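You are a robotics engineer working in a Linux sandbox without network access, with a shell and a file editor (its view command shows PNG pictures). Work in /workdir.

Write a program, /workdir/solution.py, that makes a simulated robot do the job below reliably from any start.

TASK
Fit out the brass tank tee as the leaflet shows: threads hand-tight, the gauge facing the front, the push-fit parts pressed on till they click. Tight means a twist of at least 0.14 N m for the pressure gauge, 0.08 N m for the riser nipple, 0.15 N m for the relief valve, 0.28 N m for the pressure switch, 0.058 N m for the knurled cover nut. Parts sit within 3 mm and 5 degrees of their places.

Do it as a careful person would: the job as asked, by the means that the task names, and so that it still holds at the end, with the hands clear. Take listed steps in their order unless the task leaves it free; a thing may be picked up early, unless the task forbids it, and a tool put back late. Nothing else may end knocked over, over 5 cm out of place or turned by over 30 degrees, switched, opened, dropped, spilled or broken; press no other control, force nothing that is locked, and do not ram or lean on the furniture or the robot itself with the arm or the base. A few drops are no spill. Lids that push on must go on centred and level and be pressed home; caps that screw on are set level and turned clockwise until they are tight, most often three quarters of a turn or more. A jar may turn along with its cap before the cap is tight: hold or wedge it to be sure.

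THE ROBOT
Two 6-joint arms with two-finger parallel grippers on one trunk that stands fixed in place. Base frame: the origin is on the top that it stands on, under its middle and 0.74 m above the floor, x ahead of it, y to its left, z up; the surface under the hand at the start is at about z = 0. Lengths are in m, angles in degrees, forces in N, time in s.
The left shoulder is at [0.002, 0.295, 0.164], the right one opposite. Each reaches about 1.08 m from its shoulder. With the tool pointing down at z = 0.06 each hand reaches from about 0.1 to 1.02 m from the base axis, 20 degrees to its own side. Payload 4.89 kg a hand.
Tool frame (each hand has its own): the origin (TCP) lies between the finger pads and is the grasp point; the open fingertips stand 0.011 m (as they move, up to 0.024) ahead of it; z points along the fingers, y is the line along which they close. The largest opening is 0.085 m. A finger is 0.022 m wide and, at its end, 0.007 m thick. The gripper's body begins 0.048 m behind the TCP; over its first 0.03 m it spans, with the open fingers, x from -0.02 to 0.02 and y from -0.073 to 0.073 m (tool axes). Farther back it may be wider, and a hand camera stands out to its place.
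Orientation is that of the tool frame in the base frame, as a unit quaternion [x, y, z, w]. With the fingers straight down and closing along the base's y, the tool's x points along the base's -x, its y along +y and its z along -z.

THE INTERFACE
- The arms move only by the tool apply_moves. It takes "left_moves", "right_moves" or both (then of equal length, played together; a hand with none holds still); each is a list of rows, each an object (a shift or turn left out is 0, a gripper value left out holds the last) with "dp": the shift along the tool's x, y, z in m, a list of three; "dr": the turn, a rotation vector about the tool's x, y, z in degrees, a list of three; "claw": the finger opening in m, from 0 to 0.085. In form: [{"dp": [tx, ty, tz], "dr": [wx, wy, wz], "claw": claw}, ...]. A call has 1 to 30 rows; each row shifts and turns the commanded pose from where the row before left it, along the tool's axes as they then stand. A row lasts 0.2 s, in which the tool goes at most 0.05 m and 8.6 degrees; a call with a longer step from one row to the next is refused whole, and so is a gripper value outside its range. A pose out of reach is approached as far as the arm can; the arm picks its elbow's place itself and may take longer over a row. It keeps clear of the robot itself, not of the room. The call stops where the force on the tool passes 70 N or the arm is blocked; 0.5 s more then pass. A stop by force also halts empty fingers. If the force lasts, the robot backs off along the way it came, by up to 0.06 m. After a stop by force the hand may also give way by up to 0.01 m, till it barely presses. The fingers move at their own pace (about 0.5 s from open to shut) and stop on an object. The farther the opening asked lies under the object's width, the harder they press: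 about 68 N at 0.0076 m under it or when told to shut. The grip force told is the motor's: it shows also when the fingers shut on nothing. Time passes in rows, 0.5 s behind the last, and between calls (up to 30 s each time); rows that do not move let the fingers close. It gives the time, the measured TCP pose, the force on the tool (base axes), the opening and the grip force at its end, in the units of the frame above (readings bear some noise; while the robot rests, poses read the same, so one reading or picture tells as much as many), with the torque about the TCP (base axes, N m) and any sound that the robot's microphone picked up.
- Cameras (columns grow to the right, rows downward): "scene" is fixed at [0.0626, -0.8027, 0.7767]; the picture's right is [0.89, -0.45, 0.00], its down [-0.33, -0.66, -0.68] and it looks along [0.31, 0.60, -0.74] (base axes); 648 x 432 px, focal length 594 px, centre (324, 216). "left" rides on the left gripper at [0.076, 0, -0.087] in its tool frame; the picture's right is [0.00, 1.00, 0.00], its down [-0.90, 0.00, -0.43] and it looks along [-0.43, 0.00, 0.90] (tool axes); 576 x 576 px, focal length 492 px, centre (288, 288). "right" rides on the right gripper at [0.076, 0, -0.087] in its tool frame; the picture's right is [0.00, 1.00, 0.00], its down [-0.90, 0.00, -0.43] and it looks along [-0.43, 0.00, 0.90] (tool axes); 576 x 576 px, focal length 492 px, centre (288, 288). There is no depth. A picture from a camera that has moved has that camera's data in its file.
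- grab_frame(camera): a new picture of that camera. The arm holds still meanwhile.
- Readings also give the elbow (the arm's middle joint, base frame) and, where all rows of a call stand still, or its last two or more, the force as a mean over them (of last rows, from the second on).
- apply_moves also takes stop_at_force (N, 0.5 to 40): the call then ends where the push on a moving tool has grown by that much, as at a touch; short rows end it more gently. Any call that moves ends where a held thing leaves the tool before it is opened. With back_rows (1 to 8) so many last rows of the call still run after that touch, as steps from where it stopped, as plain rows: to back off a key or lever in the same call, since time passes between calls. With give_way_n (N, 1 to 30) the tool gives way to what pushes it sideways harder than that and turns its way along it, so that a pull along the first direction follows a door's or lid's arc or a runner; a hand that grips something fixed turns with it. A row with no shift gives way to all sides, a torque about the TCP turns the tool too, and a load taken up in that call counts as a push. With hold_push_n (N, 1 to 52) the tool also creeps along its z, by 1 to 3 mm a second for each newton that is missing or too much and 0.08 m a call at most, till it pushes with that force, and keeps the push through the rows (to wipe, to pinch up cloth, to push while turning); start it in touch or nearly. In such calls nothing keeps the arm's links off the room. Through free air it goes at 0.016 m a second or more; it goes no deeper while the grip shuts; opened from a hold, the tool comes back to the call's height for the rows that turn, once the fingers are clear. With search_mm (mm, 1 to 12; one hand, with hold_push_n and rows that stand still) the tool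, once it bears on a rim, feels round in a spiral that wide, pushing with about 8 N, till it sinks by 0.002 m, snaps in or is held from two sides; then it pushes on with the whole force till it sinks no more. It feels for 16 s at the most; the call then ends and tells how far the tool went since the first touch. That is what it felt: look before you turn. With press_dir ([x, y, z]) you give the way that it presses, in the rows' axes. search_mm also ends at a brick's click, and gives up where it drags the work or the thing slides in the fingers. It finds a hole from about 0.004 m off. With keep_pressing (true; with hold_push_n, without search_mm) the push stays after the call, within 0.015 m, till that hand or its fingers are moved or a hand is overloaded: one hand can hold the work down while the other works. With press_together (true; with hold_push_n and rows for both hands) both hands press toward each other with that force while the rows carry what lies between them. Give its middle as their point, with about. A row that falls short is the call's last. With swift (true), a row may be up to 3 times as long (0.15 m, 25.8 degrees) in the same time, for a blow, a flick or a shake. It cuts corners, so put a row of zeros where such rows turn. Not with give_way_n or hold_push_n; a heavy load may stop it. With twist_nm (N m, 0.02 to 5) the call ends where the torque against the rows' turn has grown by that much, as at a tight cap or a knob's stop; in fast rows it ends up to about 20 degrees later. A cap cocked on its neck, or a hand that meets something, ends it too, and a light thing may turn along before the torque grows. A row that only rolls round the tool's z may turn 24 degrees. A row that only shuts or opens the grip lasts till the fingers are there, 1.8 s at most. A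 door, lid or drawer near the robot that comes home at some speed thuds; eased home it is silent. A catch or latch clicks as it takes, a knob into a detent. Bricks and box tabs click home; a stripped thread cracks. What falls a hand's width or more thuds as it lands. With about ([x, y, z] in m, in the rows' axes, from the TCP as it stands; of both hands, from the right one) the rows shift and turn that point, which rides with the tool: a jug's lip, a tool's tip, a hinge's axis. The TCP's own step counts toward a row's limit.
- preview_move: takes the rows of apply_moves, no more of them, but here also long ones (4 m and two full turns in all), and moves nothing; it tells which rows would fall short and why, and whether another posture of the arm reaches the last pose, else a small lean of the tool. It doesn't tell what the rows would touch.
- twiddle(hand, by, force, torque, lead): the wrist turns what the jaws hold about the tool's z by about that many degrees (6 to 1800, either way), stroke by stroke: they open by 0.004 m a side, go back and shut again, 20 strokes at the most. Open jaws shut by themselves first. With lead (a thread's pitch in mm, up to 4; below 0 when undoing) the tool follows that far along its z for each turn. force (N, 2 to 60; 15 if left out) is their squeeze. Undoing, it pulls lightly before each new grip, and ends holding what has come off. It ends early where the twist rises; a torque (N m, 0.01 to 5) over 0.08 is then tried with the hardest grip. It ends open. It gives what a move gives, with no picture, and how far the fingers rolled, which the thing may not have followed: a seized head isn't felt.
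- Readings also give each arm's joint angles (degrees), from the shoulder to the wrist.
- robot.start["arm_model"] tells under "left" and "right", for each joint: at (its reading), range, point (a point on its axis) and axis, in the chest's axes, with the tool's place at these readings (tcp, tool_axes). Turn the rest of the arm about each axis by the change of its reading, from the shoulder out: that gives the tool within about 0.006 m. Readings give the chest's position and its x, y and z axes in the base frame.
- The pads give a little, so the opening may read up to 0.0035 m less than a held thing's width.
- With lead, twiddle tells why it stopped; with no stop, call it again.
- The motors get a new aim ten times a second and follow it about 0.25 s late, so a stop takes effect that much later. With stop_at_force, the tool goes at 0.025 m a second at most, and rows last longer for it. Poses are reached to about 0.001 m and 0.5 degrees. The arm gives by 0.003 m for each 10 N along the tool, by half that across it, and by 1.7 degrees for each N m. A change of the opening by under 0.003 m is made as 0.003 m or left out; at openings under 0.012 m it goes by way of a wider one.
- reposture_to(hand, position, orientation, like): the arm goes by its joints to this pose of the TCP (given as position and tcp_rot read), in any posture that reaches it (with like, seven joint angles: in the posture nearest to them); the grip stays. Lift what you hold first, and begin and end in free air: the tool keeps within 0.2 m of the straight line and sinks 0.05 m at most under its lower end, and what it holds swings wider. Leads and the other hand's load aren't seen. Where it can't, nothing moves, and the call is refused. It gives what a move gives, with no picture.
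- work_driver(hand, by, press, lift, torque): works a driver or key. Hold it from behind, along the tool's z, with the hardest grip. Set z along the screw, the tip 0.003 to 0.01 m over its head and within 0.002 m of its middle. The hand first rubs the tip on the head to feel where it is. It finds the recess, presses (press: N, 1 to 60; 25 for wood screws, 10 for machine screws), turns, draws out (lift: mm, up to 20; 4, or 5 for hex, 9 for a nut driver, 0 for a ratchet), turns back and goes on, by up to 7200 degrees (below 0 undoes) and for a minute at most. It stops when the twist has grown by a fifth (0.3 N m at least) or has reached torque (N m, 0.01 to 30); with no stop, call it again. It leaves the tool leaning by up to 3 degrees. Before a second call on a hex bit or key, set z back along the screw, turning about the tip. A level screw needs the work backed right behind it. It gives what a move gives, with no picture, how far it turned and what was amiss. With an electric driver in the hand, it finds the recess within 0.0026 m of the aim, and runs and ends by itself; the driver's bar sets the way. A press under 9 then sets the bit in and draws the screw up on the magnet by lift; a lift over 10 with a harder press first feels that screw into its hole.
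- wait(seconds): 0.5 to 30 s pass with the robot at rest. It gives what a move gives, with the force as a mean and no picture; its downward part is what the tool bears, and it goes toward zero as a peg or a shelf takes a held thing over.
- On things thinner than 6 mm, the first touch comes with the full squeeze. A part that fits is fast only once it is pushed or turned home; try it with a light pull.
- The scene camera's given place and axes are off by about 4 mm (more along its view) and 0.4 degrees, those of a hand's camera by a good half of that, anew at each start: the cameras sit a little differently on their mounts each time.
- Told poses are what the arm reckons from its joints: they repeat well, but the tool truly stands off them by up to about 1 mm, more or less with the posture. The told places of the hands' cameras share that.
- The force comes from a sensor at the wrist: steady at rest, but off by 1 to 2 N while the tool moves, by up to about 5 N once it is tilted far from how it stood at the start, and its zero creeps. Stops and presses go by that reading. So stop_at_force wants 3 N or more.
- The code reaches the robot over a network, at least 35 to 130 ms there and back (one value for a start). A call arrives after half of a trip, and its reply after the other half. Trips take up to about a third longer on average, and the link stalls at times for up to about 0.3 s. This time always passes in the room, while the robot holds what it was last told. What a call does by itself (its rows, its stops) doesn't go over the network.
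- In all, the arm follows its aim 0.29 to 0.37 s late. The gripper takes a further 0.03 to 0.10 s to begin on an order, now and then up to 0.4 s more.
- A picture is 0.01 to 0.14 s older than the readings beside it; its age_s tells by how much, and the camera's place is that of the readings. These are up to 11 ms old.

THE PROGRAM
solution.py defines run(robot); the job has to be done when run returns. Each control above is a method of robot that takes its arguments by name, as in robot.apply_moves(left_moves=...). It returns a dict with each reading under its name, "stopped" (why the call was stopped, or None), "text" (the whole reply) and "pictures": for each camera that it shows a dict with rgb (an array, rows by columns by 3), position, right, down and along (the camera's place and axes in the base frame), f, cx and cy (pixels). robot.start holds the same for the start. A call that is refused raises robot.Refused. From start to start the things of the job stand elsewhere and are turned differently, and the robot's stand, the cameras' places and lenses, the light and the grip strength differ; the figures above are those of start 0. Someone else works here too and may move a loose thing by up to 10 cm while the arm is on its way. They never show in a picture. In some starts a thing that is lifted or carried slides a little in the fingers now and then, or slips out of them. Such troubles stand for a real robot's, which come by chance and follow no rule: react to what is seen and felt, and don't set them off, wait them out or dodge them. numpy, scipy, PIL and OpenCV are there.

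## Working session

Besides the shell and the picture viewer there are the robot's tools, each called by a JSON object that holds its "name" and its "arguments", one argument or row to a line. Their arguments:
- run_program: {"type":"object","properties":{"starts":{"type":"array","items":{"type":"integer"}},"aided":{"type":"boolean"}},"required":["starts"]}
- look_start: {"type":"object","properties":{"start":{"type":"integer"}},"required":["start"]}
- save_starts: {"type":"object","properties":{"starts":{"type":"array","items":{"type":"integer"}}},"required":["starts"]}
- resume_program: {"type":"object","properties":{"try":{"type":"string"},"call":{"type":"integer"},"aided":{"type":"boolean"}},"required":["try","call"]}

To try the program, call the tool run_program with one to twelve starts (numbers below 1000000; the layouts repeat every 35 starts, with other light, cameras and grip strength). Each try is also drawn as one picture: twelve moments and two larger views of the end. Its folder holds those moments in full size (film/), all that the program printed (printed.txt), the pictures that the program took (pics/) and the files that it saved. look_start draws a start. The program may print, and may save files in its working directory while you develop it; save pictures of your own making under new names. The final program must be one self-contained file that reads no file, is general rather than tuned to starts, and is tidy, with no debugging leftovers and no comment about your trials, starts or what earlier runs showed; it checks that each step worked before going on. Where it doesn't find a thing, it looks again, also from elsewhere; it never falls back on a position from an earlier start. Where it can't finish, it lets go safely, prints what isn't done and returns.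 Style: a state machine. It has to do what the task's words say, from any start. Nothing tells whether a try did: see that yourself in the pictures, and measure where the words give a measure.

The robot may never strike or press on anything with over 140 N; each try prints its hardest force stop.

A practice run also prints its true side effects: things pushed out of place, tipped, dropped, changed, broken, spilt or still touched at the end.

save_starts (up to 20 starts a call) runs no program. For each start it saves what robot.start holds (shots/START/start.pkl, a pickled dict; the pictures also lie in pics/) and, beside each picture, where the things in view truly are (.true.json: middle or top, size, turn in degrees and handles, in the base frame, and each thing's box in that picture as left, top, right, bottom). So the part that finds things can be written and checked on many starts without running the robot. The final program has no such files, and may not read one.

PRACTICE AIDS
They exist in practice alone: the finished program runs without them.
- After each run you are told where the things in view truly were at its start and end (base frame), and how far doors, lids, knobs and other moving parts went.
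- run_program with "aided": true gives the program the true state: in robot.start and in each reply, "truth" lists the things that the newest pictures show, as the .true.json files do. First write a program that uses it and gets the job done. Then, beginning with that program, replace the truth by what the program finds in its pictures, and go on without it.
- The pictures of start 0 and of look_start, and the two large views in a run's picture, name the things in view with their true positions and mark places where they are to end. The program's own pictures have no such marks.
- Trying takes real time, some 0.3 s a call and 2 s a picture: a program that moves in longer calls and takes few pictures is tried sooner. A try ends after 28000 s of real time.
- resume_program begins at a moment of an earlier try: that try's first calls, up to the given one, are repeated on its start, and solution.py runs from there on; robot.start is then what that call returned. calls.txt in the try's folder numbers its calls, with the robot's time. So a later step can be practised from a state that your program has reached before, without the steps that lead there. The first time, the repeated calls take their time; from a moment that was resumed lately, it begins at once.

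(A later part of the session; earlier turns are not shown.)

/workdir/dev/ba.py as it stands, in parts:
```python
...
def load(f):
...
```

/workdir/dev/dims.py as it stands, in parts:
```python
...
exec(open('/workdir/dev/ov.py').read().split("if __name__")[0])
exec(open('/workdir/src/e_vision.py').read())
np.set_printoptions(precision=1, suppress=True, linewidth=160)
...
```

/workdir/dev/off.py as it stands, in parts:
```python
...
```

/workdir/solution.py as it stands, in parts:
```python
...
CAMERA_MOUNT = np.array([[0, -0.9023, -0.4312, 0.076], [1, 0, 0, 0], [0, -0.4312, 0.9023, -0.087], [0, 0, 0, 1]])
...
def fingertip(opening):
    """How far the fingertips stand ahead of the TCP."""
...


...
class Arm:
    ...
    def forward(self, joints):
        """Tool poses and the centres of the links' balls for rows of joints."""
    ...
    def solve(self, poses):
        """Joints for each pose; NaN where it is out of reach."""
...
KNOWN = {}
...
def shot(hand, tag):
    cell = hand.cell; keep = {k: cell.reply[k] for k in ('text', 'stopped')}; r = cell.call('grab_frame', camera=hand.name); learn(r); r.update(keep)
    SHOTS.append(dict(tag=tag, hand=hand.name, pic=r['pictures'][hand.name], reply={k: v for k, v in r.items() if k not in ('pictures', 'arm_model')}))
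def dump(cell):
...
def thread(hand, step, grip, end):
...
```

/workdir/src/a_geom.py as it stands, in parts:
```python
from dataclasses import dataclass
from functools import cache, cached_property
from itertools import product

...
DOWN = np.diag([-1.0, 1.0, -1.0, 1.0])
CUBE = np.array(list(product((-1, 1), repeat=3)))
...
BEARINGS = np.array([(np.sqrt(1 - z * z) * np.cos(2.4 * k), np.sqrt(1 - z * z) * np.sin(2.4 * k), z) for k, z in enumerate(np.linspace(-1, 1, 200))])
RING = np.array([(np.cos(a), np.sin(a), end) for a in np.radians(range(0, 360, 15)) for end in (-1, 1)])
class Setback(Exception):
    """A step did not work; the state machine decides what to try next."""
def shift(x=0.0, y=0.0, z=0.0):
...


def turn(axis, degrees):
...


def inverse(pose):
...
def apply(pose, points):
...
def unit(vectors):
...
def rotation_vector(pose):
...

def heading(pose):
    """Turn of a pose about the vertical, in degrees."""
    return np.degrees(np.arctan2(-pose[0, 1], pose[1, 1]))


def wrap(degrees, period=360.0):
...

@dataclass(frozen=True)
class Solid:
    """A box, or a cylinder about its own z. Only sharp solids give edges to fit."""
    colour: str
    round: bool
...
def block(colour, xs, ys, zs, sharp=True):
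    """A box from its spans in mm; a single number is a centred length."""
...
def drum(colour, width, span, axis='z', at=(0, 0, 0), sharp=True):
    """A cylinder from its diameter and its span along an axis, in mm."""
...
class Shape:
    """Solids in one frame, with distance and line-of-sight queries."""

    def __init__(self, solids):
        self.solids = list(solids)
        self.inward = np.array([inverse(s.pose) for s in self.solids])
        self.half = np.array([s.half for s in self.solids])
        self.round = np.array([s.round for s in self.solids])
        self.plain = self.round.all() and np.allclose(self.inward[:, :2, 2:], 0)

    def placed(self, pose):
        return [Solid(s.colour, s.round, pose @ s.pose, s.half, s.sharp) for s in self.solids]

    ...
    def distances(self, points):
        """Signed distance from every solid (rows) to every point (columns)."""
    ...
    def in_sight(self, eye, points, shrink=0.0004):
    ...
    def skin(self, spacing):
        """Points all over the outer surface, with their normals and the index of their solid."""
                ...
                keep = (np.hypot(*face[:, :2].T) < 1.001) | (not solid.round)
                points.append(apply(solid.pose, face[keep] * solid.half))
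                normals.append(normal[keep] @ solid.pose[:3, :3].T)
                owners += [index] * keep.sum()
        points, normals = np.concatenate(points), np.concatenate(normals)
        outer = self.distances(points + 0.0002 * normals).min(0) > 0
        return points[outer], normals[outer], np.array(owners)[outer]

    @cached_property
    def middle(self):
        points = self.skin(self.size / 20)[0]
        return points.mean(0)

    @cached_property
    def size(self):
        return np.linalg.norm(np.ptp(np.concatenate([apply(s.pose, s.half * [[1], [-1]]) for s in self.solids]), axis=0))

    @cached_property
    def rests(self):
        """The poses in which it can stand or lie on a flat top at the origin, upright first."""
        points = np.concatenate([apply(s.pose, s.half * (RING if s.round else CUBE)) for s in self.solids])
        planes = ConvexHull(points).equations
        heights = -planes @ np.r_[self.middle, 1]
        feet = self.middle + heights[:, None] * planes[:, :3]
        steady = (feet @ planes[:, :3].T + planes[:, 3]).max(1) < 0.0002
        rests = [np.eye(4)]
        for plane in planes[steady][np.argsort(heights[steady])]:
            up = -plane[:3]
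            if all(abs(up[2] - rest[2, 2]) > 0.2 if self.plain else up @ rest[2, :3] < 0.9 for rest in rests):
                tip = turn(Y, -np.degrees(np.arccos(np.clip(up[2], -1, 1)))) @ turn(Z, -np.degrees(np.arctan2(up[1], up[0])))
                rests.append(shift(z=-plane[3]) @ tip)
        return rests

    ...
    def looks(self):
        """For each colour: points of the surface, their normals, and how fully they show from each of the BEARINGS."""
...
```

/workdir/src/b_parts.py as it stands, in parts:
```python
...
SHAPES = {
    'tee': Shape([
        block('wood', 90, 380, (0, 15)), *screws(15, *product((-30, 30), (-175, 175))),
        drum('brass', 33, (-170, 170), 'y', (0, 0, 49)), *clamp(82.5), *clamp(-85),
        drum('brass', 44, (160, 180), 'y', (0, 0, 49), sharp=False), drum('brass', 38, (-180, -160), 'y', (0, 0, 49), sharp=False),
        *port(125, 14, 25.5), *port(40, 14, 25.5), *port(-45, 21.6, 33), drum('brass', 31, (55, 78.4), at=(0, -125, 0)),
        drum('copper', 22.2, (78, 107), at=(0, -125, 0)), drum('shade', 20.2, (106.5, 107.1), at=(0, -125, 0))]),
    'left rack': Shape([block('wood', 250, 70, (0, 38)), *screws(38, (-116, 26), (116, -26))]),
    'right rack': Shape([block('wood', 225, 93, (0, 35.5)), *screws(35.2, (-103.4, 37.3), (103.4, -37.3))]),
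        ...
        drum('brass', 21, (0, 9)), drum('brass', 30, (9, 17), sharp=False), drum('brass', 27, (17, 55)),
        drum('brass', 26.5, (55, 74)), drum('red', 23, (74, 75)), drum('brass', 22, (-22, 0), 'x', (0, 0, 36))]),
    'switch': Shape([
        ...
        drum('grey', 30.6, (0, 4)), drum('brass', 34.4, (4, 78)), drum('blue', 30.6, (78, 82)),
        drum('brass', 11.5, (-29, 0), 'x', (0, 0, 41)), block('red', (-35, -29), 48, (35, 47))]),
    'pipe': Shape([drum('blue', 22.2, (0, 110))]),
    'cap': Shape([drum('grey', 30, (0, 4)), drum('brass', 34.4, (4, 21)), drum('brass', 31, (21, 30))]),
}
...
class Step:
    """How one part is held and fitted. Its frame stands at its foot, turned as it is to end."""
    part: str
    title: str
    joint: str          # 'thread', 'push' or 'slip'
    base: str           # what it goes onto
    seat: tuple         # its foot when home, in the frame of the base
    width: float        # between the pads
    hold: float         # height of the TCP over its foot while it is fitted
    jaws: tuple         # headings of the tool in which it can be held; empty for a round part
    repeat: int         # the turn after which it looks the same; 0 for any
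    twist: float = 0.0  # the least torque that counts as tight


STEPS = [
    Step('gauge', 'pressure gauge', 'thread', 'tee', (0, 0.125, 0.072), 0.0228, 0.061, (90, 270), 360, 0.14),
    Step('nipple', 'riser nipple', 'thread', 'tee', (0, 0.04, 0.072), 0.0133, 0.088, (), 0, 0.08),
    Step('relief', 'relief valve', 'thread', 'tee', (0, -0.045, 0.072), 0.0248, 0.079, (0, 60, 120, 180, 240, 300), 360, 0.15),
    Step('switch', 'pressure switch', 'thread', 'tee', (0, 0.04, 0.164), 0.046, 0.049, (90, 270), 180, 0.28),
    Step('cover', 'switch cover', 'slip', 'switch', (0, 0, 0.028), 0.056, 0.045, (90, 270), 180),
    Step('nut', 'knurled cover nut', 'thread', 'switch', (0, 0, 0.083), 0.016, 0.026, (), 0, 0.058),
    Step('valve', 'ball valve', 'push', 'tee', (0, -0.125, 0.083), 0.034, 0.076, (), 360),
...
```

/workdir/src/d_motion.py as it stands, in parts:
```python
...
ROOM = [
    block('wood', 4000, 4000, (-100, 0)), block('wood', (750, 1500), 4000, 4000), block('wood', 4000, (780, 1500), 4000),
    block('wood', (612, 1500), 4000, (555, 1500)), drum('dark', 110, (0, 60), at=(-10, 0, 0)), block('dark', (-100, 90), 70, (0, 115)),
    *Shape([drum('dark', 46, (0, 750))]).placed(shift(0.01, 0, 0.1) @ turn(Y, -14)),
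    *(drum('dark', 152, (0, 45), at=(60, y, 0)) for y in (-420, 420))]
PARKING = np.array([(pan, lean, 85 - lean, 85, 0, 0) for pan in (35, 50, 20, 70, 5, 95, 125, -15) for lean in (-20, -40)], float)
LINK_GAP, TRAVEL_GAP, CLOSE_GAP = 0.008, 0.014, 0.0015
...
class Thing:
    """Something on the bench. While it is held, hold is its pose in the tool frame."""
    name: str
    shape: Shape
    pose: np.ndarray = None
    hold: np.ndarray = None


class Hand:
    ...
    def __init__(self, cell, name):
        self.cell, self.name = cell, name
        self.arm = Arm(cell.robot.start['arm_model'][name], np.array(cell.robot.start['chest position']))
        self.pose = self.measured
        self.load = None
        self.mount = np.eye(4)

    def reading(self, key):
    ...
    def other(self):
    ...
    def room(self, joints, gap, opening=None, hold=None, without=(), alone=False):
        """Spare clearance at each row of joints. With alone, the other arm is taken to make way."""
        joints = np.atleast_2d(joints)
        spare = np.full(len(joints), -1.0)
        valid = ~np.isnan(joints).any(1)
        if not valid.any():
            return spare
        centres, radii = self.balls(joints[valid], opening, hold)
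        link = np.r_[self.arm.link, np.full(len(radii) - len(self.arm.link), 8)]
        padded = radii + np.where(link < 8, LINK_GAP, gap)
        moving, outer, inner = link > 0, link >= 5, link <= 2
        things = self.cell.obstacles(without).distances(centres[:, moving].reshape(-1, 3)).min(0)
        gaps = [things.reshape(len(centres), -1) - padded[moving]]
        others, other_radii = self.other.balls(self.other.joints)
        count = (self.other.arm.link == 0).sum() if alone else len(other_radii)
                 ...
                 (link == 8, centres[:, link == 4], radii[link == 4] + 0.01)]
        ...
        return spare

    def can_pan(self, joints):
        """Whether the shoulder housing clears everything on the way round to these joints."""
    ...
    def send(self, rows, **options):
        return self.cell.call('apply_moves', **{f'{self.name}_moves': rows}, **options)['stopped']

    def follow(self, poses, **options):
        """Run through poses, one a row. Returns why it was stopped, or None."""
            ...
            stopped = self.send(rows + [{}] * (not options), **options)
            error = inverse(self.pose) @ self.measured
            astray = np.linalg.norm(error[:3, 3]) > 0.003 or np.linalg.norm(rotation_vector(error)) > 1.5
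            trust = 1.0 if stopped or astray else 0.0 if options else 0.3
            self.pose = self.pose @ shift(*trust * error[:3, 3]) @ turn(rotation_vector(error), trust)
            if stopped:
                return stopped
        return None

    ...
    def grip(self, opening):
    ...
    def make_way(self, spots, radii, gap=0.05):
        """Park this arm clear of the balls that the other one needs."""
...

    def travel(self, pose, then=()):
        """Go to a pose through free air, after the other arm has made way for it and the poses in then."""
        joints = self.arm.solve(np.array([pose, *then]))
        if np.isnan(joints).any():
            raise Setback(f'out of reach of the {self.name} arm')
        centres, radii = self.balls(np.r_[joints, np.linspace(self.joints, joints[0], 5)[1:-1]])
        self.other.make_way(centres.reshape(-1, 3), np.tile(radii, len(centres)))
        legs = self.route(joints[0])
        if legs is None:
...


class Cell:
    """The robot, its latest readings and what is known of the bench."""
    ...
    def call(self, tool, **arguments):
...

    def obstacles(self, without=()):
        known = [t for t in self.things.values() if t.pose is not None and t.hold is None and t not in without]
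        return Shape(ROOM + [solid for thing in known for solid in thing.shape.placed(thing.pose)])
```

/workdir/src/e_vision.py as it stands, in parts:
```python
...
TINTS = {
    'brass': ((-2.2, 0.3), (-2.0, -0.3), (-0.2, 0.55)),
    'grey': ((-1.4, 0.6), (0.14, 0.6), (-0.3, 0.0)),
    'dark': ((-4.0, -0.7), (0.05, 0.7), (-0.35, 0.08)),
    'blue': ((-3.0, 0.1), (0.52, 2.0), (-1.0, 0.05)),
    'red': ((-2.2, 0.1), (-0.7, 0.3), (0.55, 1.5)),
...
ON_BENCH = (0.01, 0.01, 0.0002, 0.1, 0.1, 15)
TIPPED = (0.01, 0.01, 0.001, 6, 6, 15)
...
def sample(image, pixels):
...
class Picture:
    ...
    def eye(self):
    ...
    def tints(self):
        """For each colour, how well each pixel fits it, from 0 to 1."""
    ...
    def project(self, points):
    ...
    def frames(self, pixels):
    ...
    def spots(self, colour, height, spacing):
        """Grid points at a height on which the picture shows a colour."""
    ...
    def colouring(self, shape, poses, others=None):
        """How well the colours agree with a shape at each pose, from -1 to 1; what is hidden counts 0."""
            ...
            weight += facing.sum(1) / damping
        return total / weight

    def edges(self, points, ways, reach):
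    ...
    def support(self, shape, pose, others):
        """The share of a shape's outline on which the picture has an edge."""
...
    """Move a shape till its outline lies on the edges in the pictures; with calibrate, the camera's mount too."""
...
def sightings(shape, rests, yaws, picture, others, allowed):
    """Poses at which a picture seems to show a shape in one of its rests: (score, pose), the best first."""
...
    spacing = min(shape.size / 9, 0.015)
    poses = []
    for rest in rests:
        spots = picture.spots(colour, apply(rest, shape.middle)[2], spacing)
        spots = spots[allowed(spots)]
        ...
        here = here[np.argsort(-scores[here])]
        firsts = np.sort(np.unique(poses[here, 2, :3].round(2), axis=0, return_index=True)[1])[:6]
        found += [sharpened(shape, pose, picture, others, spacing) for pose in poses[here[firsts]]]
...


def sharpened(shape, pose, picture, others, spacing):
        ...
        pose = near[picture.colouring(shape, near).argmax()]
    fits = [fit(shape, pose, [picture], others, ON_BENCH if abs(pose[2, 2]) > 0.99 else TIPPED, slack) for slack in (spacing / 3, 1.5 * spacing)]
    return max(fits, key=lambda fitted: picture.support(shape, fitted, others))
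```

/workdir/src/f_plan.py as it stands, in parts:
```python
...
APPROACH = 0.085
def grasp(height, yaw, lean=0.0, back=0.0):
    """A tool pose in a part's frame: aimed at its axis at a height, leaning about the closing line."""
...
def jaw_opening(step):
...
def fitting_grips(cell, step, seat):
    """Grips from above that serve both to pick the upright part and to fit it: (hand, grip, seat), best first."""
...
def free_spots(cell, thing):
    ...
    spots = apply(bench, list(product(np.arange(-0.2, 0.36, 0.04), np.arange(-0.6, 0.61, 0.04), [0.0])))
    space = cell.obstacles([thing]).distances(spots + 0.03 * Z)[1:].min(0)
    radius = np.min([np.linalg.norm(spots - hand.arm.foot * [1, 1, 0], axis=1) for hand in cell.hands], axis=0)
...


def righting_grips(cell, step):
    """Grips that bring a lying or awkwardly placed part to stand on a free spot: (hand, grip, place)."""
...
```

View /workdir/viz/m.png

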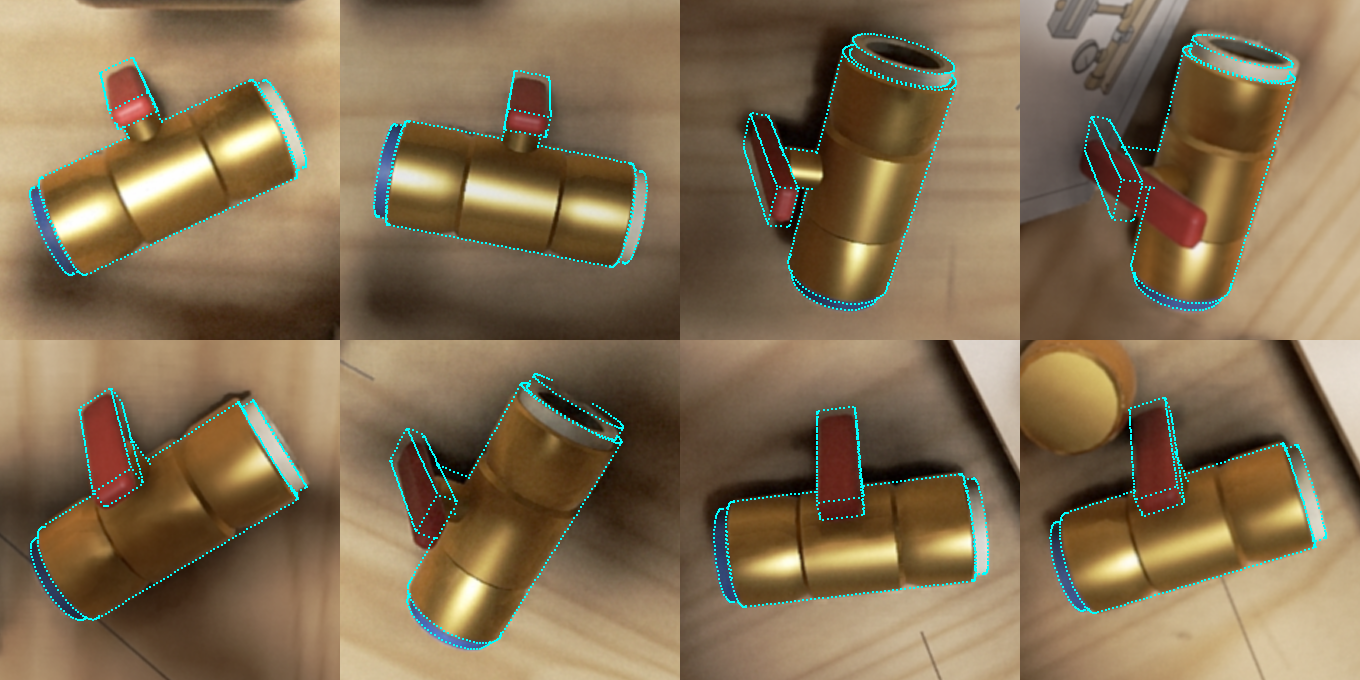

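```bash
cd /workdir; python - <<'E'
s=open('/workdir/src/e_vision.py').read()
s=s.replace("""        return total / weight
""","""        centres = poses[:, :3, :3] @ shape.middle + poses[:, :3, 3]
        ring = self.project(centres[:, None] + 0.7 * shape.size * RING[::4, :2] @ self.pose[:3, :2].T)
        return total / weight - 0.6 * (sample(self.tints[shape.colour], ring) * self.frames(ring)).mean(1)
""")
s=s.replace("""    colour = max(sorted(shape.looks.keys() & TINTS.keys()), key=lambda name: shape.looks[name][2].sum())
""","").replace("picture.spots(colour, apply","picture.spots(shape.colour, apply")
s=s.replace("return_index=True)[1])[:6]","return_index=True)[1])[:2]")
s=s.replace("""    fits = [fit(shape, pose, [picture], others, ON_BENCH if abs(pose[2, 2]) > 0.99 else TIPPED, slack) for slack in (spacing / 3, 1.5 * spacing)]
    return max(fits, key=lambda fitted: picture.support(shape, fitted, others))
""","""    def likeness(fitted):
        return picture.support(shape, fitted, others) + picture.colouring(shape, fitted[None])[0] / 2

    spread = ON_BENCH if abs(pose[2, 2]) > 0.99 else TIPPED
    pose = max((fit(shape, pose, [picture], others, spread, slack) for slack in (spacing / 3, 1.5 * spacing)), key=likeness)
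    if shape.round.mean() > 0.7 and not shape.plain and shape.size < 0.2:
        middle = shift(z=shape.middle[2])
        ends = [np.eye(4)] + [middle @ turn(X, 180) @ inverse(middle)] * (spread is TIPPED)
        spun = np.array([pose @ end @ turn(Z, yaw) for end in ends for yaw in range(0, 360, 8)])
        pose = max(pose, fit(shape, spun[picture.colouring(shape, spun).argmax()], [picture], others, spread, spacing / 3), key=likeness)
    return pose
""")
s=s.replace("""
    def likeness(fitted):""","""

    def likeness(fitted):""")
open('/workdir/src/e_vision.py','w').write(s)
s=open('/workdir/src/a_geom.py').read()
s+='''
    @cached_property
    def colour(self):
        """The colour, other than wood, that shows most."""
        return max(self.looks, key=lambda name: (name != 'wood') * self.looks[name][2].sum())
'''
open('/workdir/src/a_geom.py','w').write(s)
E
time python dev/det.py nut,cap,cover,valve,tee,leaflet | sed 's/(\([-0-9.]*\))/\1/g'
```

```text
nut survey good 20 starts 9 time 0.21
   col [0.04 0.13 0.39] edge [0.48 0.55 0.71] sum [0.53 0.84 1.09] mm [3.  6.2] deg [0. 0.]
   miss []
   false [(0.7, 0.43, 0.27, 28, 0, 571), (0.64, 0.16, 0.48, 5, 5, 594), (0.58, 0.27, 0.31, 28, 0, 579), (0.55, 0.3, 0.25, 28, 2, 867)]
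nut nut good 10 starts 10 time 0.29
   col [0.44 0.46 0.62] edge [0.47 0.53 0.6 ] sum [0.91 1.03 1.21] mm [1.7 5.7] deg [0. 0.]
   miss []
   false [(0.59, 0.36, 0.23, 95, 9, 61), (0.54, 0.32, 0.22, 95, 9, 40), (0.53, 0.47, 0.06, 41, 9, 98), (0.49, 0.42, 0.07, 41, 9, 134)]
cap survey good 27 starts 10 time 0.05
   col [0.18 0.27 0.62] edge [0.47 0.52 0.58] sum [0.72 0.79 1.15] mm [3.1 6.9] deg [0. 0.]
   miss []
   false [(0.6, 0.28, 0.32, 28, 2, 431), (0.52, 0.11, 0.41, 5, 5, 176), (0.46, 0.15, 0.3, 109, 3, 566), (0.45, -0.04, 0.5, 109, 3, 569)]
cap cap good 10 starts 10 time 0.3
   col [0.42 0.76 0.92] edge [0.46 0.56 0.65] sum [0.87 1.38 1.56] mm [2.6 4.5] deg [0. 0.]
   miss []
   false []
cover survey good 22 starts 10 time 0.19
   col [0.67 0.75 0.94] edge [0.75 0.84 0.9 ] sum [1.54 1.66 1.83] mm [3.2 4.3] deg [0.3 0.8]
   miss []
   false [(1.16, 0.7, 0.45, 171, 6, 44), (0.98, 0.15, 0.83, 37, 3, 489), (0.85, 0.26, 0.59, 171, 3, 818), (0.83, 0.17, 0.66, 134, 3, 316)]
cover cover good 10 starts 10 time 0.42
   col [0.76 0.78 0.9 ] edge [0.58 0.6  0.69] sum [1.4  1.45 1.59] mm [2.2 3.9] deg [0.2 0.6]
   miss []
   false [(0.9, -0.07, 0.97, 134, 8, 238), (0.73, 0.3, 0.43, 134, 8, 126), (0.59, 0.41, 0.18, 109, 8, 209), (0.54, 0.32, 0.21, 109, 8, 211)]
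valve survey good 15 starts 8 time 0.18
   col [0.4  0.57 0.66] edge [0.65 0.67 0.75] sum [1.1  1.28 1.39] mm [3.4 7.4] deg [ 3.9 18.6]
   miss [(5, 2, 0.9), (5, 5, 0.9), (28, 0, 1.0), (134, 3, 1.0), (171, 0, 1.0)]
   false [(0.46, -0.02, 0.48, 41, 3, 53), (0.45, 0.02, 0.43, 47, 1, 196), (0.4, 0.0, 0.4, 41, 3, 51), (0.3, 0.02, 0.28, 109, 3, 591)]
valve valve good 7 starts 7 time 0.88
   col [0.59 0.6  0.77] edge [0.61 0.62 0.63] sum [1.22 1.23 1.42] mm [2.8 4.3] deg [4.7 9.8]
   miss [(5, 10, 0.9), (37, 10, 1.0), (134, 10, 1.0, 0.71, 0.56, 4.87, 36.54)]
   false [(0.22, 0.04, 0.18, 109, 10, 150), (0.13, -0.0, 0.13, 109, 10, 144)]
tee survey good 36 starts 10 time 0.41
   col [0.19 0.26 0.41] edge [0.67 0.69 0.72] sum [0.91 0.97 1.13] mm [2.5 4.5] deg [0.1 0.3]
   miss []
   false [(0.82, 0.21, 0.61, 109, 4, 81), (0.74, 0.17, 0.57, 171, 5, 166), (0.74, 0.16, 0.59, 55, 5, 166), (0.73, 0.15, 0.58, 134, 4, 85)]
leaflet survey good 6 starts 5 time 0.17
   col [0.38 0.39 0.43] edge [0.36 0.39 0.52] sum [0.83 0.85 0.95] mm [3.3 4.5] deg [3.5 6.8]
   miss []
   false [(0.96, 0.26, 0.71, 55, 4, 99), (0.89, 0.32, 0.57, 28, 3, 113), (0.83, 0.32, 0.5, 109, 4, 93), (0.79, 0.48, 0.31, 5, 4, 76)]
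real	1m9.966s
user	1m41.832s
sys	0m0.869s
```

```bash
cd /workdir; grep -rhoi "heard[^\"]\{0,80\}" runs/01[0-8]*/log.txt | sort | uniq -c | sort -rn | head -5; grep -rho "[^|]*left the tool[^|]\{0,120\}" runs/0*/log.txt runs/0*/printed.txt | head -2; grep -rh "^search\|^push" runs/018*/log.txt | sed 's/.*| //' | cut -c1-200 | sort | uniq -c | sort -rn | head -12; sed -n 1,200p src/e_vision.py | grep -n "def \|class "; python - <<'E'
import pickle
s=pickle.load(open('/workdir/shots/0/start.pkl','rb')); print(s.keys()); print(s['pictures']['left'].keys())
E
```

```text
      3 heard: snap']
 stopped in row 3 (left hand): the held thing left the tool; the commanded pose is now the measured one ['stops so far: 1, the hardest at 81 N']
 stopped in row 3 (right hand): the held thing left the tool; the commanded pose is now the measured one []
      9  
      3  ['heard: snap']
      1 it sank and bears again, or is held from two sides ['the right tool went since the first touch: [0.0005, 0.0009, -0.0214]']
      1 it sank and bears again, or is held from two sides ['the right tool went since the first touch: [0.0, -0.0001, 0.0]']
      1 it sank and bears again, or is held from two sides ['the right tool went since the first touch: [-0.0015, -0.0015, -0.0025]']
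      1 it sank and bears again, or is held from two sides ['the right tool went since the first touch: [-0.001, -0.0011, -0.0117]']
      1 it sank and bears again, or is held from two sides ['the right tool went since the first touch: [-0.0001, -0.0003, 0.0]']
      1 it sank and bears again, or is held from two sides ['the left tool went since the first touch: [0.0, 0.0001, 0.0]']
      1 it sank and bears again, or is held from two sides ['the left tool went since the first touch: [-0.0008, -0.0007, 0.0001]']
      1 it sank and bears again, or is held from two sides ['the left tool went since the first touch: [-0.0001, 0.0003, 0.0]']
      1  ['the left tool went since the first touch: [-0.0022, 0.0018, 0.0012]']
19:def sample(image, pixels):
26:def nudge(step):
31:def deviation(pose, other):
37:class Picture:
40:    def __init__(self, data, hand):
50:    def pose(self):
54:    def eye(self):
58:    def tints(self):
75:    def project(self, points):
79:    def frames(self, pixels):
82:    def shows(self, points, others, margin=-0.0004):
91:    def spots(self, colour, height, spacing):
99:    def colouring(self, shape, poses, others=None):
118:    def edges(self, points, ways, reach):
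135:    def outline(self, shape, pose, others):
143:    def leverage(self, points, normals, frame):
148:    def support(self, shape, pose, others):
157:def fit(shape, pose, pictures, others, spread, slack, axes=np.eye(4), calibrate=False):
187:def sightings(shape, rests, yaws, picture, others, allowed):
dict_keys(['stopped', 'text', 't', 'left_position', 'left_tcp_rot', 'left_ft_force', 'left_moment', 'left_grip_width', 'left_grasp_force', 'left_joint angles', 'left_elbow', 'right_position', 'right_tcp_rot', 'right_ft_force', 'right_moment', 'right_grip_width', 'right_grasp_force', 'right_joint angles', 'right_elbow', 'chest position', 'chest axes', 'pictures', 'arm_model'])
dict_keys(['position', 'right', 'down', 'along', 'f', 'cx', 'cy', 'age_s', 'rgb'])
```

```bash
cd /workdir; cat > src/e_vision.py <<'E'


# ---------------------------------------------------------------- seeing

# Spans of lightness, blueness and redness, as logarithms relative to the bench's wood.
TINTS = {
    'brass': ((-2.2, 0.3), (-2.0, -0.3), (-0.2, 0.55)),
    'grey': ((-1.4, 0.6), (0.14, 0.6), (-0.3, 0.0)),
    'dark': ((-4.0, -0.7), (0.05, 0.7), (-0.35, 0.08)),
    'blue': ((-3.0, 0.1), (0.52, 2.0), (-1.0, 0.05)),
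    'red': ((-2.2, 0.1), (-0.7, 0.3), (0.55, 1.5)),
}
# How far a fit may be expected to move a pose: along x, y, z in m and about them in degrees.
UPRIGHT = (0.01, 0.01, 0.0001, 0.05, 0.05, 15)
TIPPED = (0.01, 0.01, 0.001, 6, 6, 15)
MOUNTING = (0.002, 0.002, 0.002, 0.3, 0.3, 0.3)


def sample(image, pixels):
    flat = np.asarray(pixels, np.float32).reshape(-1, 2)
    rows = np.resize(flat, (-(-len(flat) // 1024), 1024, 2))
    values = cv2.remap(image, rows, None, cv2.INTER_LINEAR, borderMode=cv2.BORDER_REPLICATE)
    return values.reshape(-1, *image.shape[2:])[:len(flat)].reshape(pixels.shape[:-1] + image.shape[2:])


class View:
    """What a hand's camera can see while its arm has the given joints."""

    def __init__(self, hand, joints):
        lens = hand.cell.robot.start['pictures'][hand.name]
        self.focal, self.centre = lens['f'], np.array([lens['cx'], lens['cy']]) - 0.5
        self.hand, self.told = hand, hand.arm.forward(joints)[0][0] @ CAMERA_MOUNT
        self.balls, self.radii = hand.balls(joints)

    @property
    def pose(self):
        return self.told @ self.hand.mount

    @property
    def eye(self):
        return self.pose[:3, 3]

    def project(self, points):
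        local = (points - self.eye) @ self.pose[:3, :3]
        return local[..., :2] / np.maximum(local[..., 2:], 1e-3) * self.focal + self.centre

    def frames(self, pixels):
        return (np.abs(pixels - self.centre) < self.centre - 4).all(-1)

    def shows(self, points, others, margin=-0.0004):
        """Whether points lie in the picture, hidden neither by the robot nor by other things."""
        balls, radii, rays = self.balls[0] - self.eye, self.radii + 0.0015, points - self.eye
        along = unit(rays) @ balls.T
        inside = radii ** 2 - (balls ** 2).sum(1) + along ** 2
        enter = along - np.sqrt(np.abs(inside))
        hidden = (inside > 0) & (enter > 0.02) & (enter < np.linalg.norm(rays, axis=1)[:, None])
        return self.frames(self.project(points)) & ~hidden.any(1) & others.in_sight(self.eye, points, -margin)


class Picture(View):
    """A picture from a hand's camera as the robot stands now."""

    def __init__(self, hand, data=None):
        super().__init__(hand, hand.joints)
        data = data or hand.cell.call('grab_frame', camera=hand.name)['pictures'][hand.name]
        self.image = cv2.GaussianBlur(data['rgb'].astype(np.float32), (0, 0), 0.6)
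        self.told = shift(*data['position'])
        self.told[:3, :3] = Rotation.from_matrix(np.c_[data['right'], data['down'], data['along']]).as_matrix()
        balls, radii = hand.other.balls(hand.other.joints)
        self.balls, self.radii = np.concatenate([self.balls, balls], axis=1), np.r_[self.radii, radii]

    @cached_property
    def tints(self):
        """For each colour, how well each pixel fits it, from 0 to 1. Glare passes for brass."""
        smooth = cv2.GaussianBlur(self.image, (0, 0), 0.8)
        red, green, blue = np.log(smooth + 8).transpose(2, 0, 1)
        traits = np.stack([(red + green) / 2, blue - (red + green) / 2, red - green], axis=2)
        wood = traits[(np.abs(traits[..., 1:] - [-0.38, 0.17]) < [0.2, 0.15]).all(2)]
        if len(wood):
            traits -= np.median(wood[wood[:, 0] >= np.median(wood[:, 0])], axis=0)
        traits[..., 1] += np.interp(traits[..., 0], (-2.0, -0.5, 0.0, 0.3), (0.25, 0, 0, -0.35)) * (traits[..., 1] < 0.05)
        maps = {}
        for name, spans in TINTS.items():
            low, high = np.float32(spans).T
            maps[name] = np.clip(0.5 + (np.minimum(traits - low, high - traits) / np.float32([0.4, 0.16, 0.1])).min(2), 0, 1)
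        glare = np.clip(np.maximum((smooth[..., 0] - 234) / 18, (traits[..., 0] - 0.18) / 0.12), 0, 0.8)
        maps['brass'] = cv2.morphologyEx(np.maximum(maps['brass'], glare), cv2.MORPH_CLOSE, np.ones((3, 3)))
        return maps

    def spots(self, colour, height, spacing):
        """Grid points at a height on which the picture shows a colour."""
        pixels = 2.0 * np.argwhere(self.tints[colour][::2, ::2] > 0.7)[:, ::-1]
        rays = np.c_[(pixels - self.centre) / self.focal, np.ones(len(pixels))] @ self.pose[:3, :3].T
        rays = rays[unit(rays)[:, 2] < -0.25]
        points = self.eye + rays * (height - self.eye[2]) / rays[:, 2:]
        return np.unique(np.round(points * [1, 1, 0] / spacing), axis=0) * spacing + height * Z

    def colouring(self, shape, poses, others=None):
        """How well the colours agree with a shape at each pose, up to 1; its colour all around it counts against it."""
        total, weight = np.zeros(len(poses)), np.full(len(poses), 1e-9)
        views = np.einsum('nji,nj->ni', poses[:, :3, :3], self.eye - poses[:, :3, 3]) - shape.middle
        bearing = (views @ BEARINGS.T).argmax(1)
        for colour in shape.looks.keys() & TINTS.keys():
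            points, normals, showing = shape.looks[colour]
            # Upright faces mirror the bench, which spoils a grey.
            facing = showing[bearing] * (np.clip(poses[:, 2, :3] @ normals.T, 0.15, 1) if colour == 'grey' else 1)
            placed = points @ poses[:, :3, :3].transpose(0, 2, 1) + poses[:, None, :3, 3]
            pixels = self.project(placed)
            shown = self.frames(pixels) if others is None else self.shows(placed.reshape(-1, 3), others).reshape(facing.shape)
            damping = np.sqrt(facing.sum(1) + 2)
            total += (facing * shown * (2 * sample(self.tints[colour], pixels) - 1)).sum(1) / damping
            weight += (facing * np.where(shown, 1, 0.5)).sum(1) / damping
        centres = poses[:, :3, :3] @ shape.middle + poses[:, :3, 3]
        ring = self.project(centres[:, None] + 0.7 * shape.size * RING[::4, :2] @ self.pose[:3, :2].T)
        return total / weight - 0.6 * (sample(self.tints[shape.colour], ring) * self.frames(ring)).mean(1)

    def outline(self, shape, pose, others):
        """The points and directions of a shape's edges that the picture shows."""
        distance = np.linalg.norm(apply(pose, shape.middle) - self.eye)
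        points, ways = shape.outline(apply(inverse(pose), self.eye), max(3 * distance / self.focal, shape.size / 120))
        points, ways = apply(pose, points), ways @ pose[:3, :3].T
        shown = self.shows(points, others)
        return points[shown], ways[shown]

    def edges(self, points, ways, reach):
        """For each point of an outline: its normal in the picture, the offset to a real edge, and that edge's contrast."""
        pixels = self.project(points)
        along = unit(self.project(points + 1e-4 * ways) - pixels)
        normals = along[:, ::-1] * [1, -1]
        offsets = np.arange(-reach - 1.5, reach + 1.6, 0.5)
        line = pixels[:, None] + normals[:, None] * offsets[:, None]
        profile = sum(sample(self.image, line + k * along[:, None]) for k in (-1, 0, 1)) / 3
        slope = np.linalg.norm(profile[:, 4:] - profile[:, :-4], axis=2)
        before, here, after, offsets = slope[:, :-2], slope[:, 1:-1], slope[:, 2:], offsets[3:-3]
        contrast = here / (profile[:, 3:-3].mean(2) + 25) * ((here > before) & (here >= after))
        best = np.arange(len(points)), (np.sqrt(contrast) * np.exp(-(offsets / reach) ** 2)).argmax(1)
        finer = 0.25 * (before - after)[best] / np.minimum((before - 2 * here + after)[best], -1e-6)
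        return normals, offsets[best[1]] + np.clip(finer, -0.25, 0.25), contrast[best]

    def leverage(self, points, normals, frame):
        """Pixels that outline points move along their normals for a unit of each of a frame's six freedoms."""
        moved = [apply(frame @ nudge(step) @ inverse(frame), points) for step in 1e-4 * np.eye(6)]
        return ((self.project(np.array(moved)) - self.project(points)) * normals).sum(2).T / 1e-4

    def support(self, shape, pose, others):
        """The share of a shape's outline on which the picture has an edge."""
        points, ways = self.outline(shape, pose, others)
        if len(points) < 12:
            return 0.0
        _, offsets, contrast = self.edges(points, ways, 4)
        return np.mean(np.exp(-(offsets / 1.5) ** 2) * np.clip(contrast / 0.15, 0, 1))

    def likeness(self, shape, pose, others):
        """How surely the picture shows a shape at a pose, by colours and edges, from 0 to 1."""
        return np.sqrt(max(self.colouring(shape, pose[None], others)[0] + 0.25, 0) / 1.25) * self.support(shape, pose, others)


def fit(shape, pose, pictures, others, spread, slack, axes=np.eye(4), calibrate=False):
    """Move a shape, by up to about slack, till its outline lies on edges; with calibrate, the camera's mount too."""
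    frame = shift(*apply(pose, shape.middle) - axes[:3, 3]) @ axes
    hand, state, fitted = pictures[0].hand, np.zeros(12), pose
    stiffness = np.diag(1 / np.r_[spread, MOUNTING if calibrate else np.full(6, 1e-9)] ** 2)
    state[6:] = calibrate * deviation(np.eye(4), hand.mount)
    widest = slack * pictures[0].focal / np.linalg.norm(frame[:3, 3] - pictures[0].eye)
    for reach in np.geomspace(max(widest, 4), 2.5, 6):
        rows, offsets, weights = [], [], []
        for picture in pictures:
            points, ways = picture.outline(shape, fitted, others)
            if len(points):
                normals, offset, contrast = picture.edges(points, ways, reach)
                rows.append(np.c_[picture.leverage(points, normals, frame), -picture.leverage(points, normals, picture.pose)])
                offsets.append(offset)
                weights.append(np.clip(contrast / 0.25, 0, 1) * min(1, 60 / len(points)))
        if not rows:
            break
        rows, offsets, weights, step = np.concatenate(rows), np.concatenate(offsets), np.concatenate(weights), np.zeros(12)
        for _ in range(6):
            weighted = rows.T * weights / (1 + ((offsets - rows @ step) / (0.3 * reach)) ** 2) ** 2
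            step = np.linalg.solve(weighted @ rows + stiffness, weighted @ offsets - stiffness @ state)
        state += step
        fitted = frame @ nudge(state[:6]) @ inverse(frame) @ pose
        if calibrate:
            hand.mount = nudge(state[6:])
    return fitted


def refit(shape, pose, picture, others, spread, slack, axes=np.eye(4)):
    """The best of a narrow and a wide fit; a body with something at its side is also tried turned about its axis."""
    def likeness(fitted):
        return picture.likeness(shape, fitted, others)

    pose = max((fit(shape, pose, [picture], others, spread, reach, axes) for reach in (slack / 4, slack)), key=likeness)
    if shape.sided:
        middle = shift(z=shape.middle[2])
        ends = [np.eye(4)] + [middle @ turn(X, 180) @ inverse(middle)] * int(abs(pose[2, 2]) < 0.3)
        spun = np.array([pose @ end @ turn(Z, yaw) for end in ends for yaw in range(0, 360, 6)])
        lowest = (spun[:, 2, :3] @ shape.corners.T).min(1) + spun[:, 2, 3]
        best = (picture.colouring(shape, spun) - (lowest < -0.004)).argmax()
        pose = max(pose, fit(shape, spun[best], [picture], others, spread, slack / 4, axes), key=likeness)
    return pose


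def sightings(shape, rests, yaws, picture, others, allowed):
    """Poses at which a picture seems to show a shape in one of its rests: (likeness, pose), the best first."""
    spacing, anchor = min(shape.size / 9, 0.015), shape.looks[shape.colour][0].mean(0)
    poses = []
    for rest in rests:
        spots = picture.spots(shape.colour, apply(rest, anchor)[2], spacing)
        spots = spots[allowed(spots)]
        spots = spots[picture.shows(spots, others, 0.004)]
        for yaw in (0,) if shape.plain and abs(rest[2, 2]) > 0.99 else yaws:
            turned = turn(Z, yaw) @ rest
            poses.append(np.tile(turned, (len(spots), 1, 1)))
            poses[-1][:, :3, 3] += spots - apply(turned, anchor)
    poses = np.concatenate(poses)
    if not len(poses):
        return []
    scores = np.concatenate([picture.colouring(shape, poses[k:k + 2000]) for k in range(0, len(poses), 2000)])
    centres, rough = poses[:, :3, :3] @ anchor + poses[:, :3, 3], []
    for _ in range(5):
        if scores.max() < -0.15:
            break
        here = np.flatnonzero(np.linalg.norm(centres - centres[scores.argmax()], axis=1) < min(shape.size, 0.1) / 2)
        here = here[np.argsort(-scores[here])]
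        firsts = np.sort(np.unique(poses[here, 2, :3].round(2), axis=0, return_index=True)[1])
        rough += list(poses[here[firsts[:2 + len(rests) // 4]]])
        scores[here] = -1
    found = []
    for pose in rough:
        for scale in (1, 1, 0.5, 0.3):
            centre, steps = shift(*apply(pose, anchor)), scale * NEIGHBOURS * [spacing / 2, spacing / 2, 0.4 * (yaws[1] - yaws[0])]
            near = np.array([shift(x, y) @ centre @ turn(Z, yaw) @ inverse(centre) @ pose for x, y, yaw in steps])
            pose = near[picture.colouring(shape, near).argmax()]
        pose = refit(shape, pose, picture, others, UPRIGHT if abs(pose[2, 2]) > 0.99 else TIPPED, 1.5 * spacing)
        if np.percentile(others.distances(apply(pose, shape.skin(shape.size / 12)[0])).min(0), 10) > -0.003:
            found.append((picture.likeness(shape, pose, others), pose))
    return sorted(found, key=lambda sighting: -sighting[0])
E
python - <<'E'
s=open('/workdir/src/a_geom.py').read()
s=s.replace("CUBE3","NEIGHBOURS")
s=s.replace('''def heading(pose):''','''def nudge(step):
    """A shift by step[:3] and a turn by step[3:] degrees."""
    return shift(*step[:3]) @ turn(step[3:], 1)


def deviation(pose, other):
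    """The step that takes one pose to the other, in the axes of the first."""
    way = inverse(pose) @ other
    return np.r_[way[:3, 3], rotation_vector(way)]


def heading(pose):''')
s=s.replace('''    def __init__(self, solids):
        self.solids = list(solids)
''','''    def __init__(self, solids, colour=None, sided=False):
        self.solids = list(solids)
        self.colour, self.sided = colour or self.solids[0].colour, sided
''')
s=s.replace('"""Solids in one frame, with distance and line-of-sight queries."""','''"""Solids in one frame, with distance and line-of-sight queries.

    It is looked for by its colour. A sided shape is a round body with something at its side.
    """''')
s=s[:s.index("    @cached_property\n    def colour")].rstrip()+'\n'
s=s.replace('''        return np.linalg.norm(np.ptp(np.concatenate([apply(s.pose, s.half * [[1], [-1]]) for s in self.solids]), axis=0))
''','''        return np.linalg.norm(np.ptp(self.corners, axis=0))

    @cached_property
    def corners(self):
        return np.concatenate([apply(s.pose, s.half * (RING if s.round else CUBE)) for s in self.solids])
''')
s=s.replace('''        points = np.concatenate([apply(s.pose, s.half * (RING if s.round else CUBE)) for s in self.solids])
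        planes = ConvexHull(points).equations''','''        planes = ConvexHull(self.corners).equations''')
s=s.replace('''        points = self.skin(self.size / 20)[0]
        return points.mean(0)''','''        return self.skin(self.size / 20)[0].mean(0)''')
open('/workdir/src/a_geom.py','w').write(s)

s=open('/workdir/src/b_parts.py').read()
s=s.replace("at=(0, -125, 0))]),\n    'left rack'","at=(0, -125, 0))], 'brass'),\n    'left rack'")
s=s.replace("(0, 0, 36))]),","(0, 0, 36))], sided=True),").replace("48, (35, 47))]),","47, (35.3, 46.7))], 'brass', sided=True),").replace("drum('brass', 31, (21, 30))]),","drum('brass', 31, (21, 30))], 'brass'),")
s=s.replace('''

@dataclass(frozen=True)
class Step''','''# For each rack: the colour that gives it away, and where the feet of its parts stand in it.
RACKS = {
    'left rack': ('red', {'gauge': shift(-0.08, 0, 0.029), 'nipple': shift(0, 0, 0.006), 'relief': shift(0.08, 0, 0.029)}),
    'right rack': ('blue', {'switch': shift(-0.0502, 0, 0.02), 'pipe': shift(0.0645, 0, 0.006)}),
}
BENCH = np.array([(-0.35, -0.68), (0.49, 0.68)])  # its corners, from the tee


@dataclass(frozen=True)
class Step''')
s=s.replace("    twist: float = 0.0  # the least torque that counts as tight\n","    twist: float = 0.0  # the least torque that counts as tight\n    turns: int = 3      # the length of its thread\n")
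s=s.replace("0, 0.058),","0, 0.058, 2),")
open('/workdir/src/b_parts.py','w').write(s)

s=open('/workdir/src/d_motion.py').read()
s=s.replace("PARKING =","# Kept clear until the leaflet and the racks have been found.\nUNSEEN = {'leaflet': block('grey', (370, 900), 1100, (0, 280)), 'left rack': block('wood', (200, 600), (0, 350), (0, 112)),\n          'right rack': block('wood', (200, 600), (-600, -250), (0, 120))}\nPARKING =")
s=s.replace('''    def obstacles(self, without=()):
        known = [t for t in self.things.values() if t.pose is not None and t.hold is None and t not in without]
        return Shape(ROOM + [solid for thing in known for solid in thing.shape.placed(thing.pose)])''','''    def scenery(self, *without):
        """All that is known to stand on the bench."""
        known = [t for t in self.things.values() if t.pose is not None and t.hold is None and t not in without]
        return Shape(ROOM + [solid for thing in known for solid in thing.shape.placed(thing.pose)])

    def obstacles(self, *without):
        unseen = [solid for name, solid in UNSEEN.items() if self.things[name].pose is None]
        return Shape(self.scenery(*without).solids + unseen)''')
s=s.replace("self.cell.obstacles(without)","self.cell.obstacles(*without)").replace("@dataclass\nclass Thing","@dataclass(eq=False)\nclass Thing")
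s=s.replace("    hold: np.ndarray = None\n","    hold: np.ndarray = None\n    upset: bool = False  # whether it may have fallen, and lie any way up\n")
s=s.replace('''        return self.cell.call('apply_moves', **{f'{self.name}_moves': rows}, **options)['stopped']
''','''        reply = self.cell.call('apply_moves', **{f'{self.name}_moves': rows}, **options)
        self.clicked |= 'heard: snap' in reply['text']
        if self.load and ('left the tool' in (reply['stopped'] or '') or self.opening < 0.004):
            thing, self.load, self.pose = self.load, None, self.measured
            thing.pose, thing.hold, thing.upset = None, None, True
            raise Setback(f'the {thing.name} slipped out of the fingers')
        return reply['stopped']
''')
s=s.replace("        self.mount = np.eye(4)\n","        self.mount = np.eye(4)  # how its camera truly sits, against how it is told to\n        self.clicked = False\n")
s=s.replace('''            error = inverse(self.pose) @ self.measured
            astray = np.linalg.norm(error[:3, 3]) > 0.003 or np.linalg.norm(rotation_vector(error)) > 1.5
            trust = 1.0 if stopped or astray else 0.0 if options else 0.3
            self.pose = self.pose @ shift(*trust * error[:3, 3]) @ turn(rotation_vector(error), trust)
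            if stopped:
                return stopped
''','''            error = deviation(self.pose, self.measured)
            astray = np.linalg.norm(error[:3]) > 0.003 or np.linalg.norm(error[3:]) > 1.5
            if stopped or 'hold_push_n' in options:
                self.pose = self.measured
            elif not options:
                self.pose = self.pose @ nudge(error * (1.0 if astray else 0.3))
            if stopped:
                return stopped
''')
s=s.replace('''    def travel(self, pose, then=()):
        """Go to a pose through free air, after the other arm has made way for it and the poses in then."""
        joints = self.arm.solve(np.array([pose, *then]))
        if np.isnan(joints).any():
            raise Setback(f'out of reach of the {self.name} arm')
        centres, radii = self.balls(np.r_[joints, np.linspace(self.joints, joints[0], 5)[1:-1]])
        self.other.make_way(centres.reshape(-1, 3), np.tile(radii, len(centres)))
''','''    def travel(self, pose, then=(), sight=np.empty((0, 3))):
        """Go to a pose through free air, once the other arm is clear of it, of the poses in then and of a line of sight."""
        joints = self.arm.solve(np.array([pose, *then]))
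        if np.isnan(joints[0]).any():
            raise Setback(f'out of reach of the {self.name} arm')
        centres, radii = self.balls(np.r_[joints[~np.isnan(joints[:, 0])], np.linspace(self.joints, joints[0], 5)[1:-1]])
        self.other.make_way(np.r_[centres.reshape(-1, 3), sight], np.r_[np.tile(radii, len(centres)), np.zeros(len(sight))])
''')
open('/workdir/src/d_motion.py','w').write(s)
s=open('/workdir/src/f_plan.py').read()
s=s.replace("cell.obstacles([thing])","cell.obstacles(thing)")
open('/workdir/src/f_plan.py','w').write(s)
E
cat > src/g_find.py <<'E'


# ---------------------------------------------------------------- finding

HINT, SURE = 0.25, 0.36  # likenesses: worth a closer look, and taken as found
ANY_WAY, FACING = range(0, 360, 20), range(-30, 31, 10)


def look(cell, points, distance, others, hands=None, yaws=range(0, 360, 30), avoid=()):
    """A picture from a place that shows as many of the points as can be, and not from the places in avoid."""
    target, options = points.mean(0), []
    for hand in hands or cell.hands:
        stances = list(product(yaws, (10, -10, -25, 28), (1.0, 1.35) if distance < 0.4 else (1.0, 0.8)))
        turns = [turn(Z, yaw) @ DOWN @ turn(Y, tilt) @ CAMERA_MOUNT for yaw, tilt, _ in stances]
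        poses = [shift(*target) @ shift(*-camera[:3, 3]) @ camera @ shift(z=-distance * stance[2]) @ inverse(CAMERA_MOUNT)
                 for camera, stance in zip(turns, stances)]
        joints = hand.arm.solve(np.array(poses))
        for index in np.flatnonzero(hand.room(joints, TRAVEL_GAP, alone=True) >= 0):
            view, (_, tilt, scale) = View(hand, joints[index]), stances[index]
            shown = view.shows(points, others, 0.002).mean()
            effort = np.abs(joints[index] - hand.joints) @ [1, 0.5, 0.5, 0.3, 0.3, 0.2] + 300 * np.linalg.norm(target - hand.arm.foot)
            stale = sum(np.linalg.norm(view.eye - eye) < 0.5 * distance for eye in avoid)
            if shown > 0:
                options.append((shown - effort / 1500 - abs(tilt) / 300 - 0.4 * abs(scale - 1) - 0.4 * stale, view, joints[index]))
    options.sort(key=lambda option: -option[0])
    for _, view, joints in islice((option for option in options if option[1].hand.can_pan(option[2])), 8):
        with suppress(Setback):
            view.hand.travel(view.told @ inverse(CAMERA_MOUNT), sight=np.linspace(view.eye, target, 12))
            return Picture(view.hand)
    return None


def on_bench(cell, points):
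    tee = cell.things['tee'].pose
    flat = points[:, :2] if tee is None else apply(inverse(tee), points)[:, :2]
    low, high = ((0.0, -0.7), (0.75, 0.7)) if tee is None else BENCH
    return ((flat > low) & (flat < high)).all(1)


def sweep(cell, near, distance, album):
    """The album's pictures, then new ones till all the bench that can be seen has been, outward from near."""
    unseen = np.array(list(product(np.arange(-0.1, 0.71, 0.03), np.arange(-0.9, 0.9, 0.03), [0.012])))
    unseen = unseen[on_bench(cell, unseen) & (cell.scenery().distances(unseen)[1:].min(0) > 0.008)]
    for index in range(len(album) + 30):
        if index >= len(album):
            if not len(unseen):
                return
            apart = np.linalg.norm(unseen[:, None] - unseen, axis=2)
            worth = np.exp(-(apart / (0.4 * distance)) ** 2).sum(1) ** 0.5 / (0.3 + np.linalg.norm(unseen - near, axis=1))
            apart = apart[worth.argmax()]
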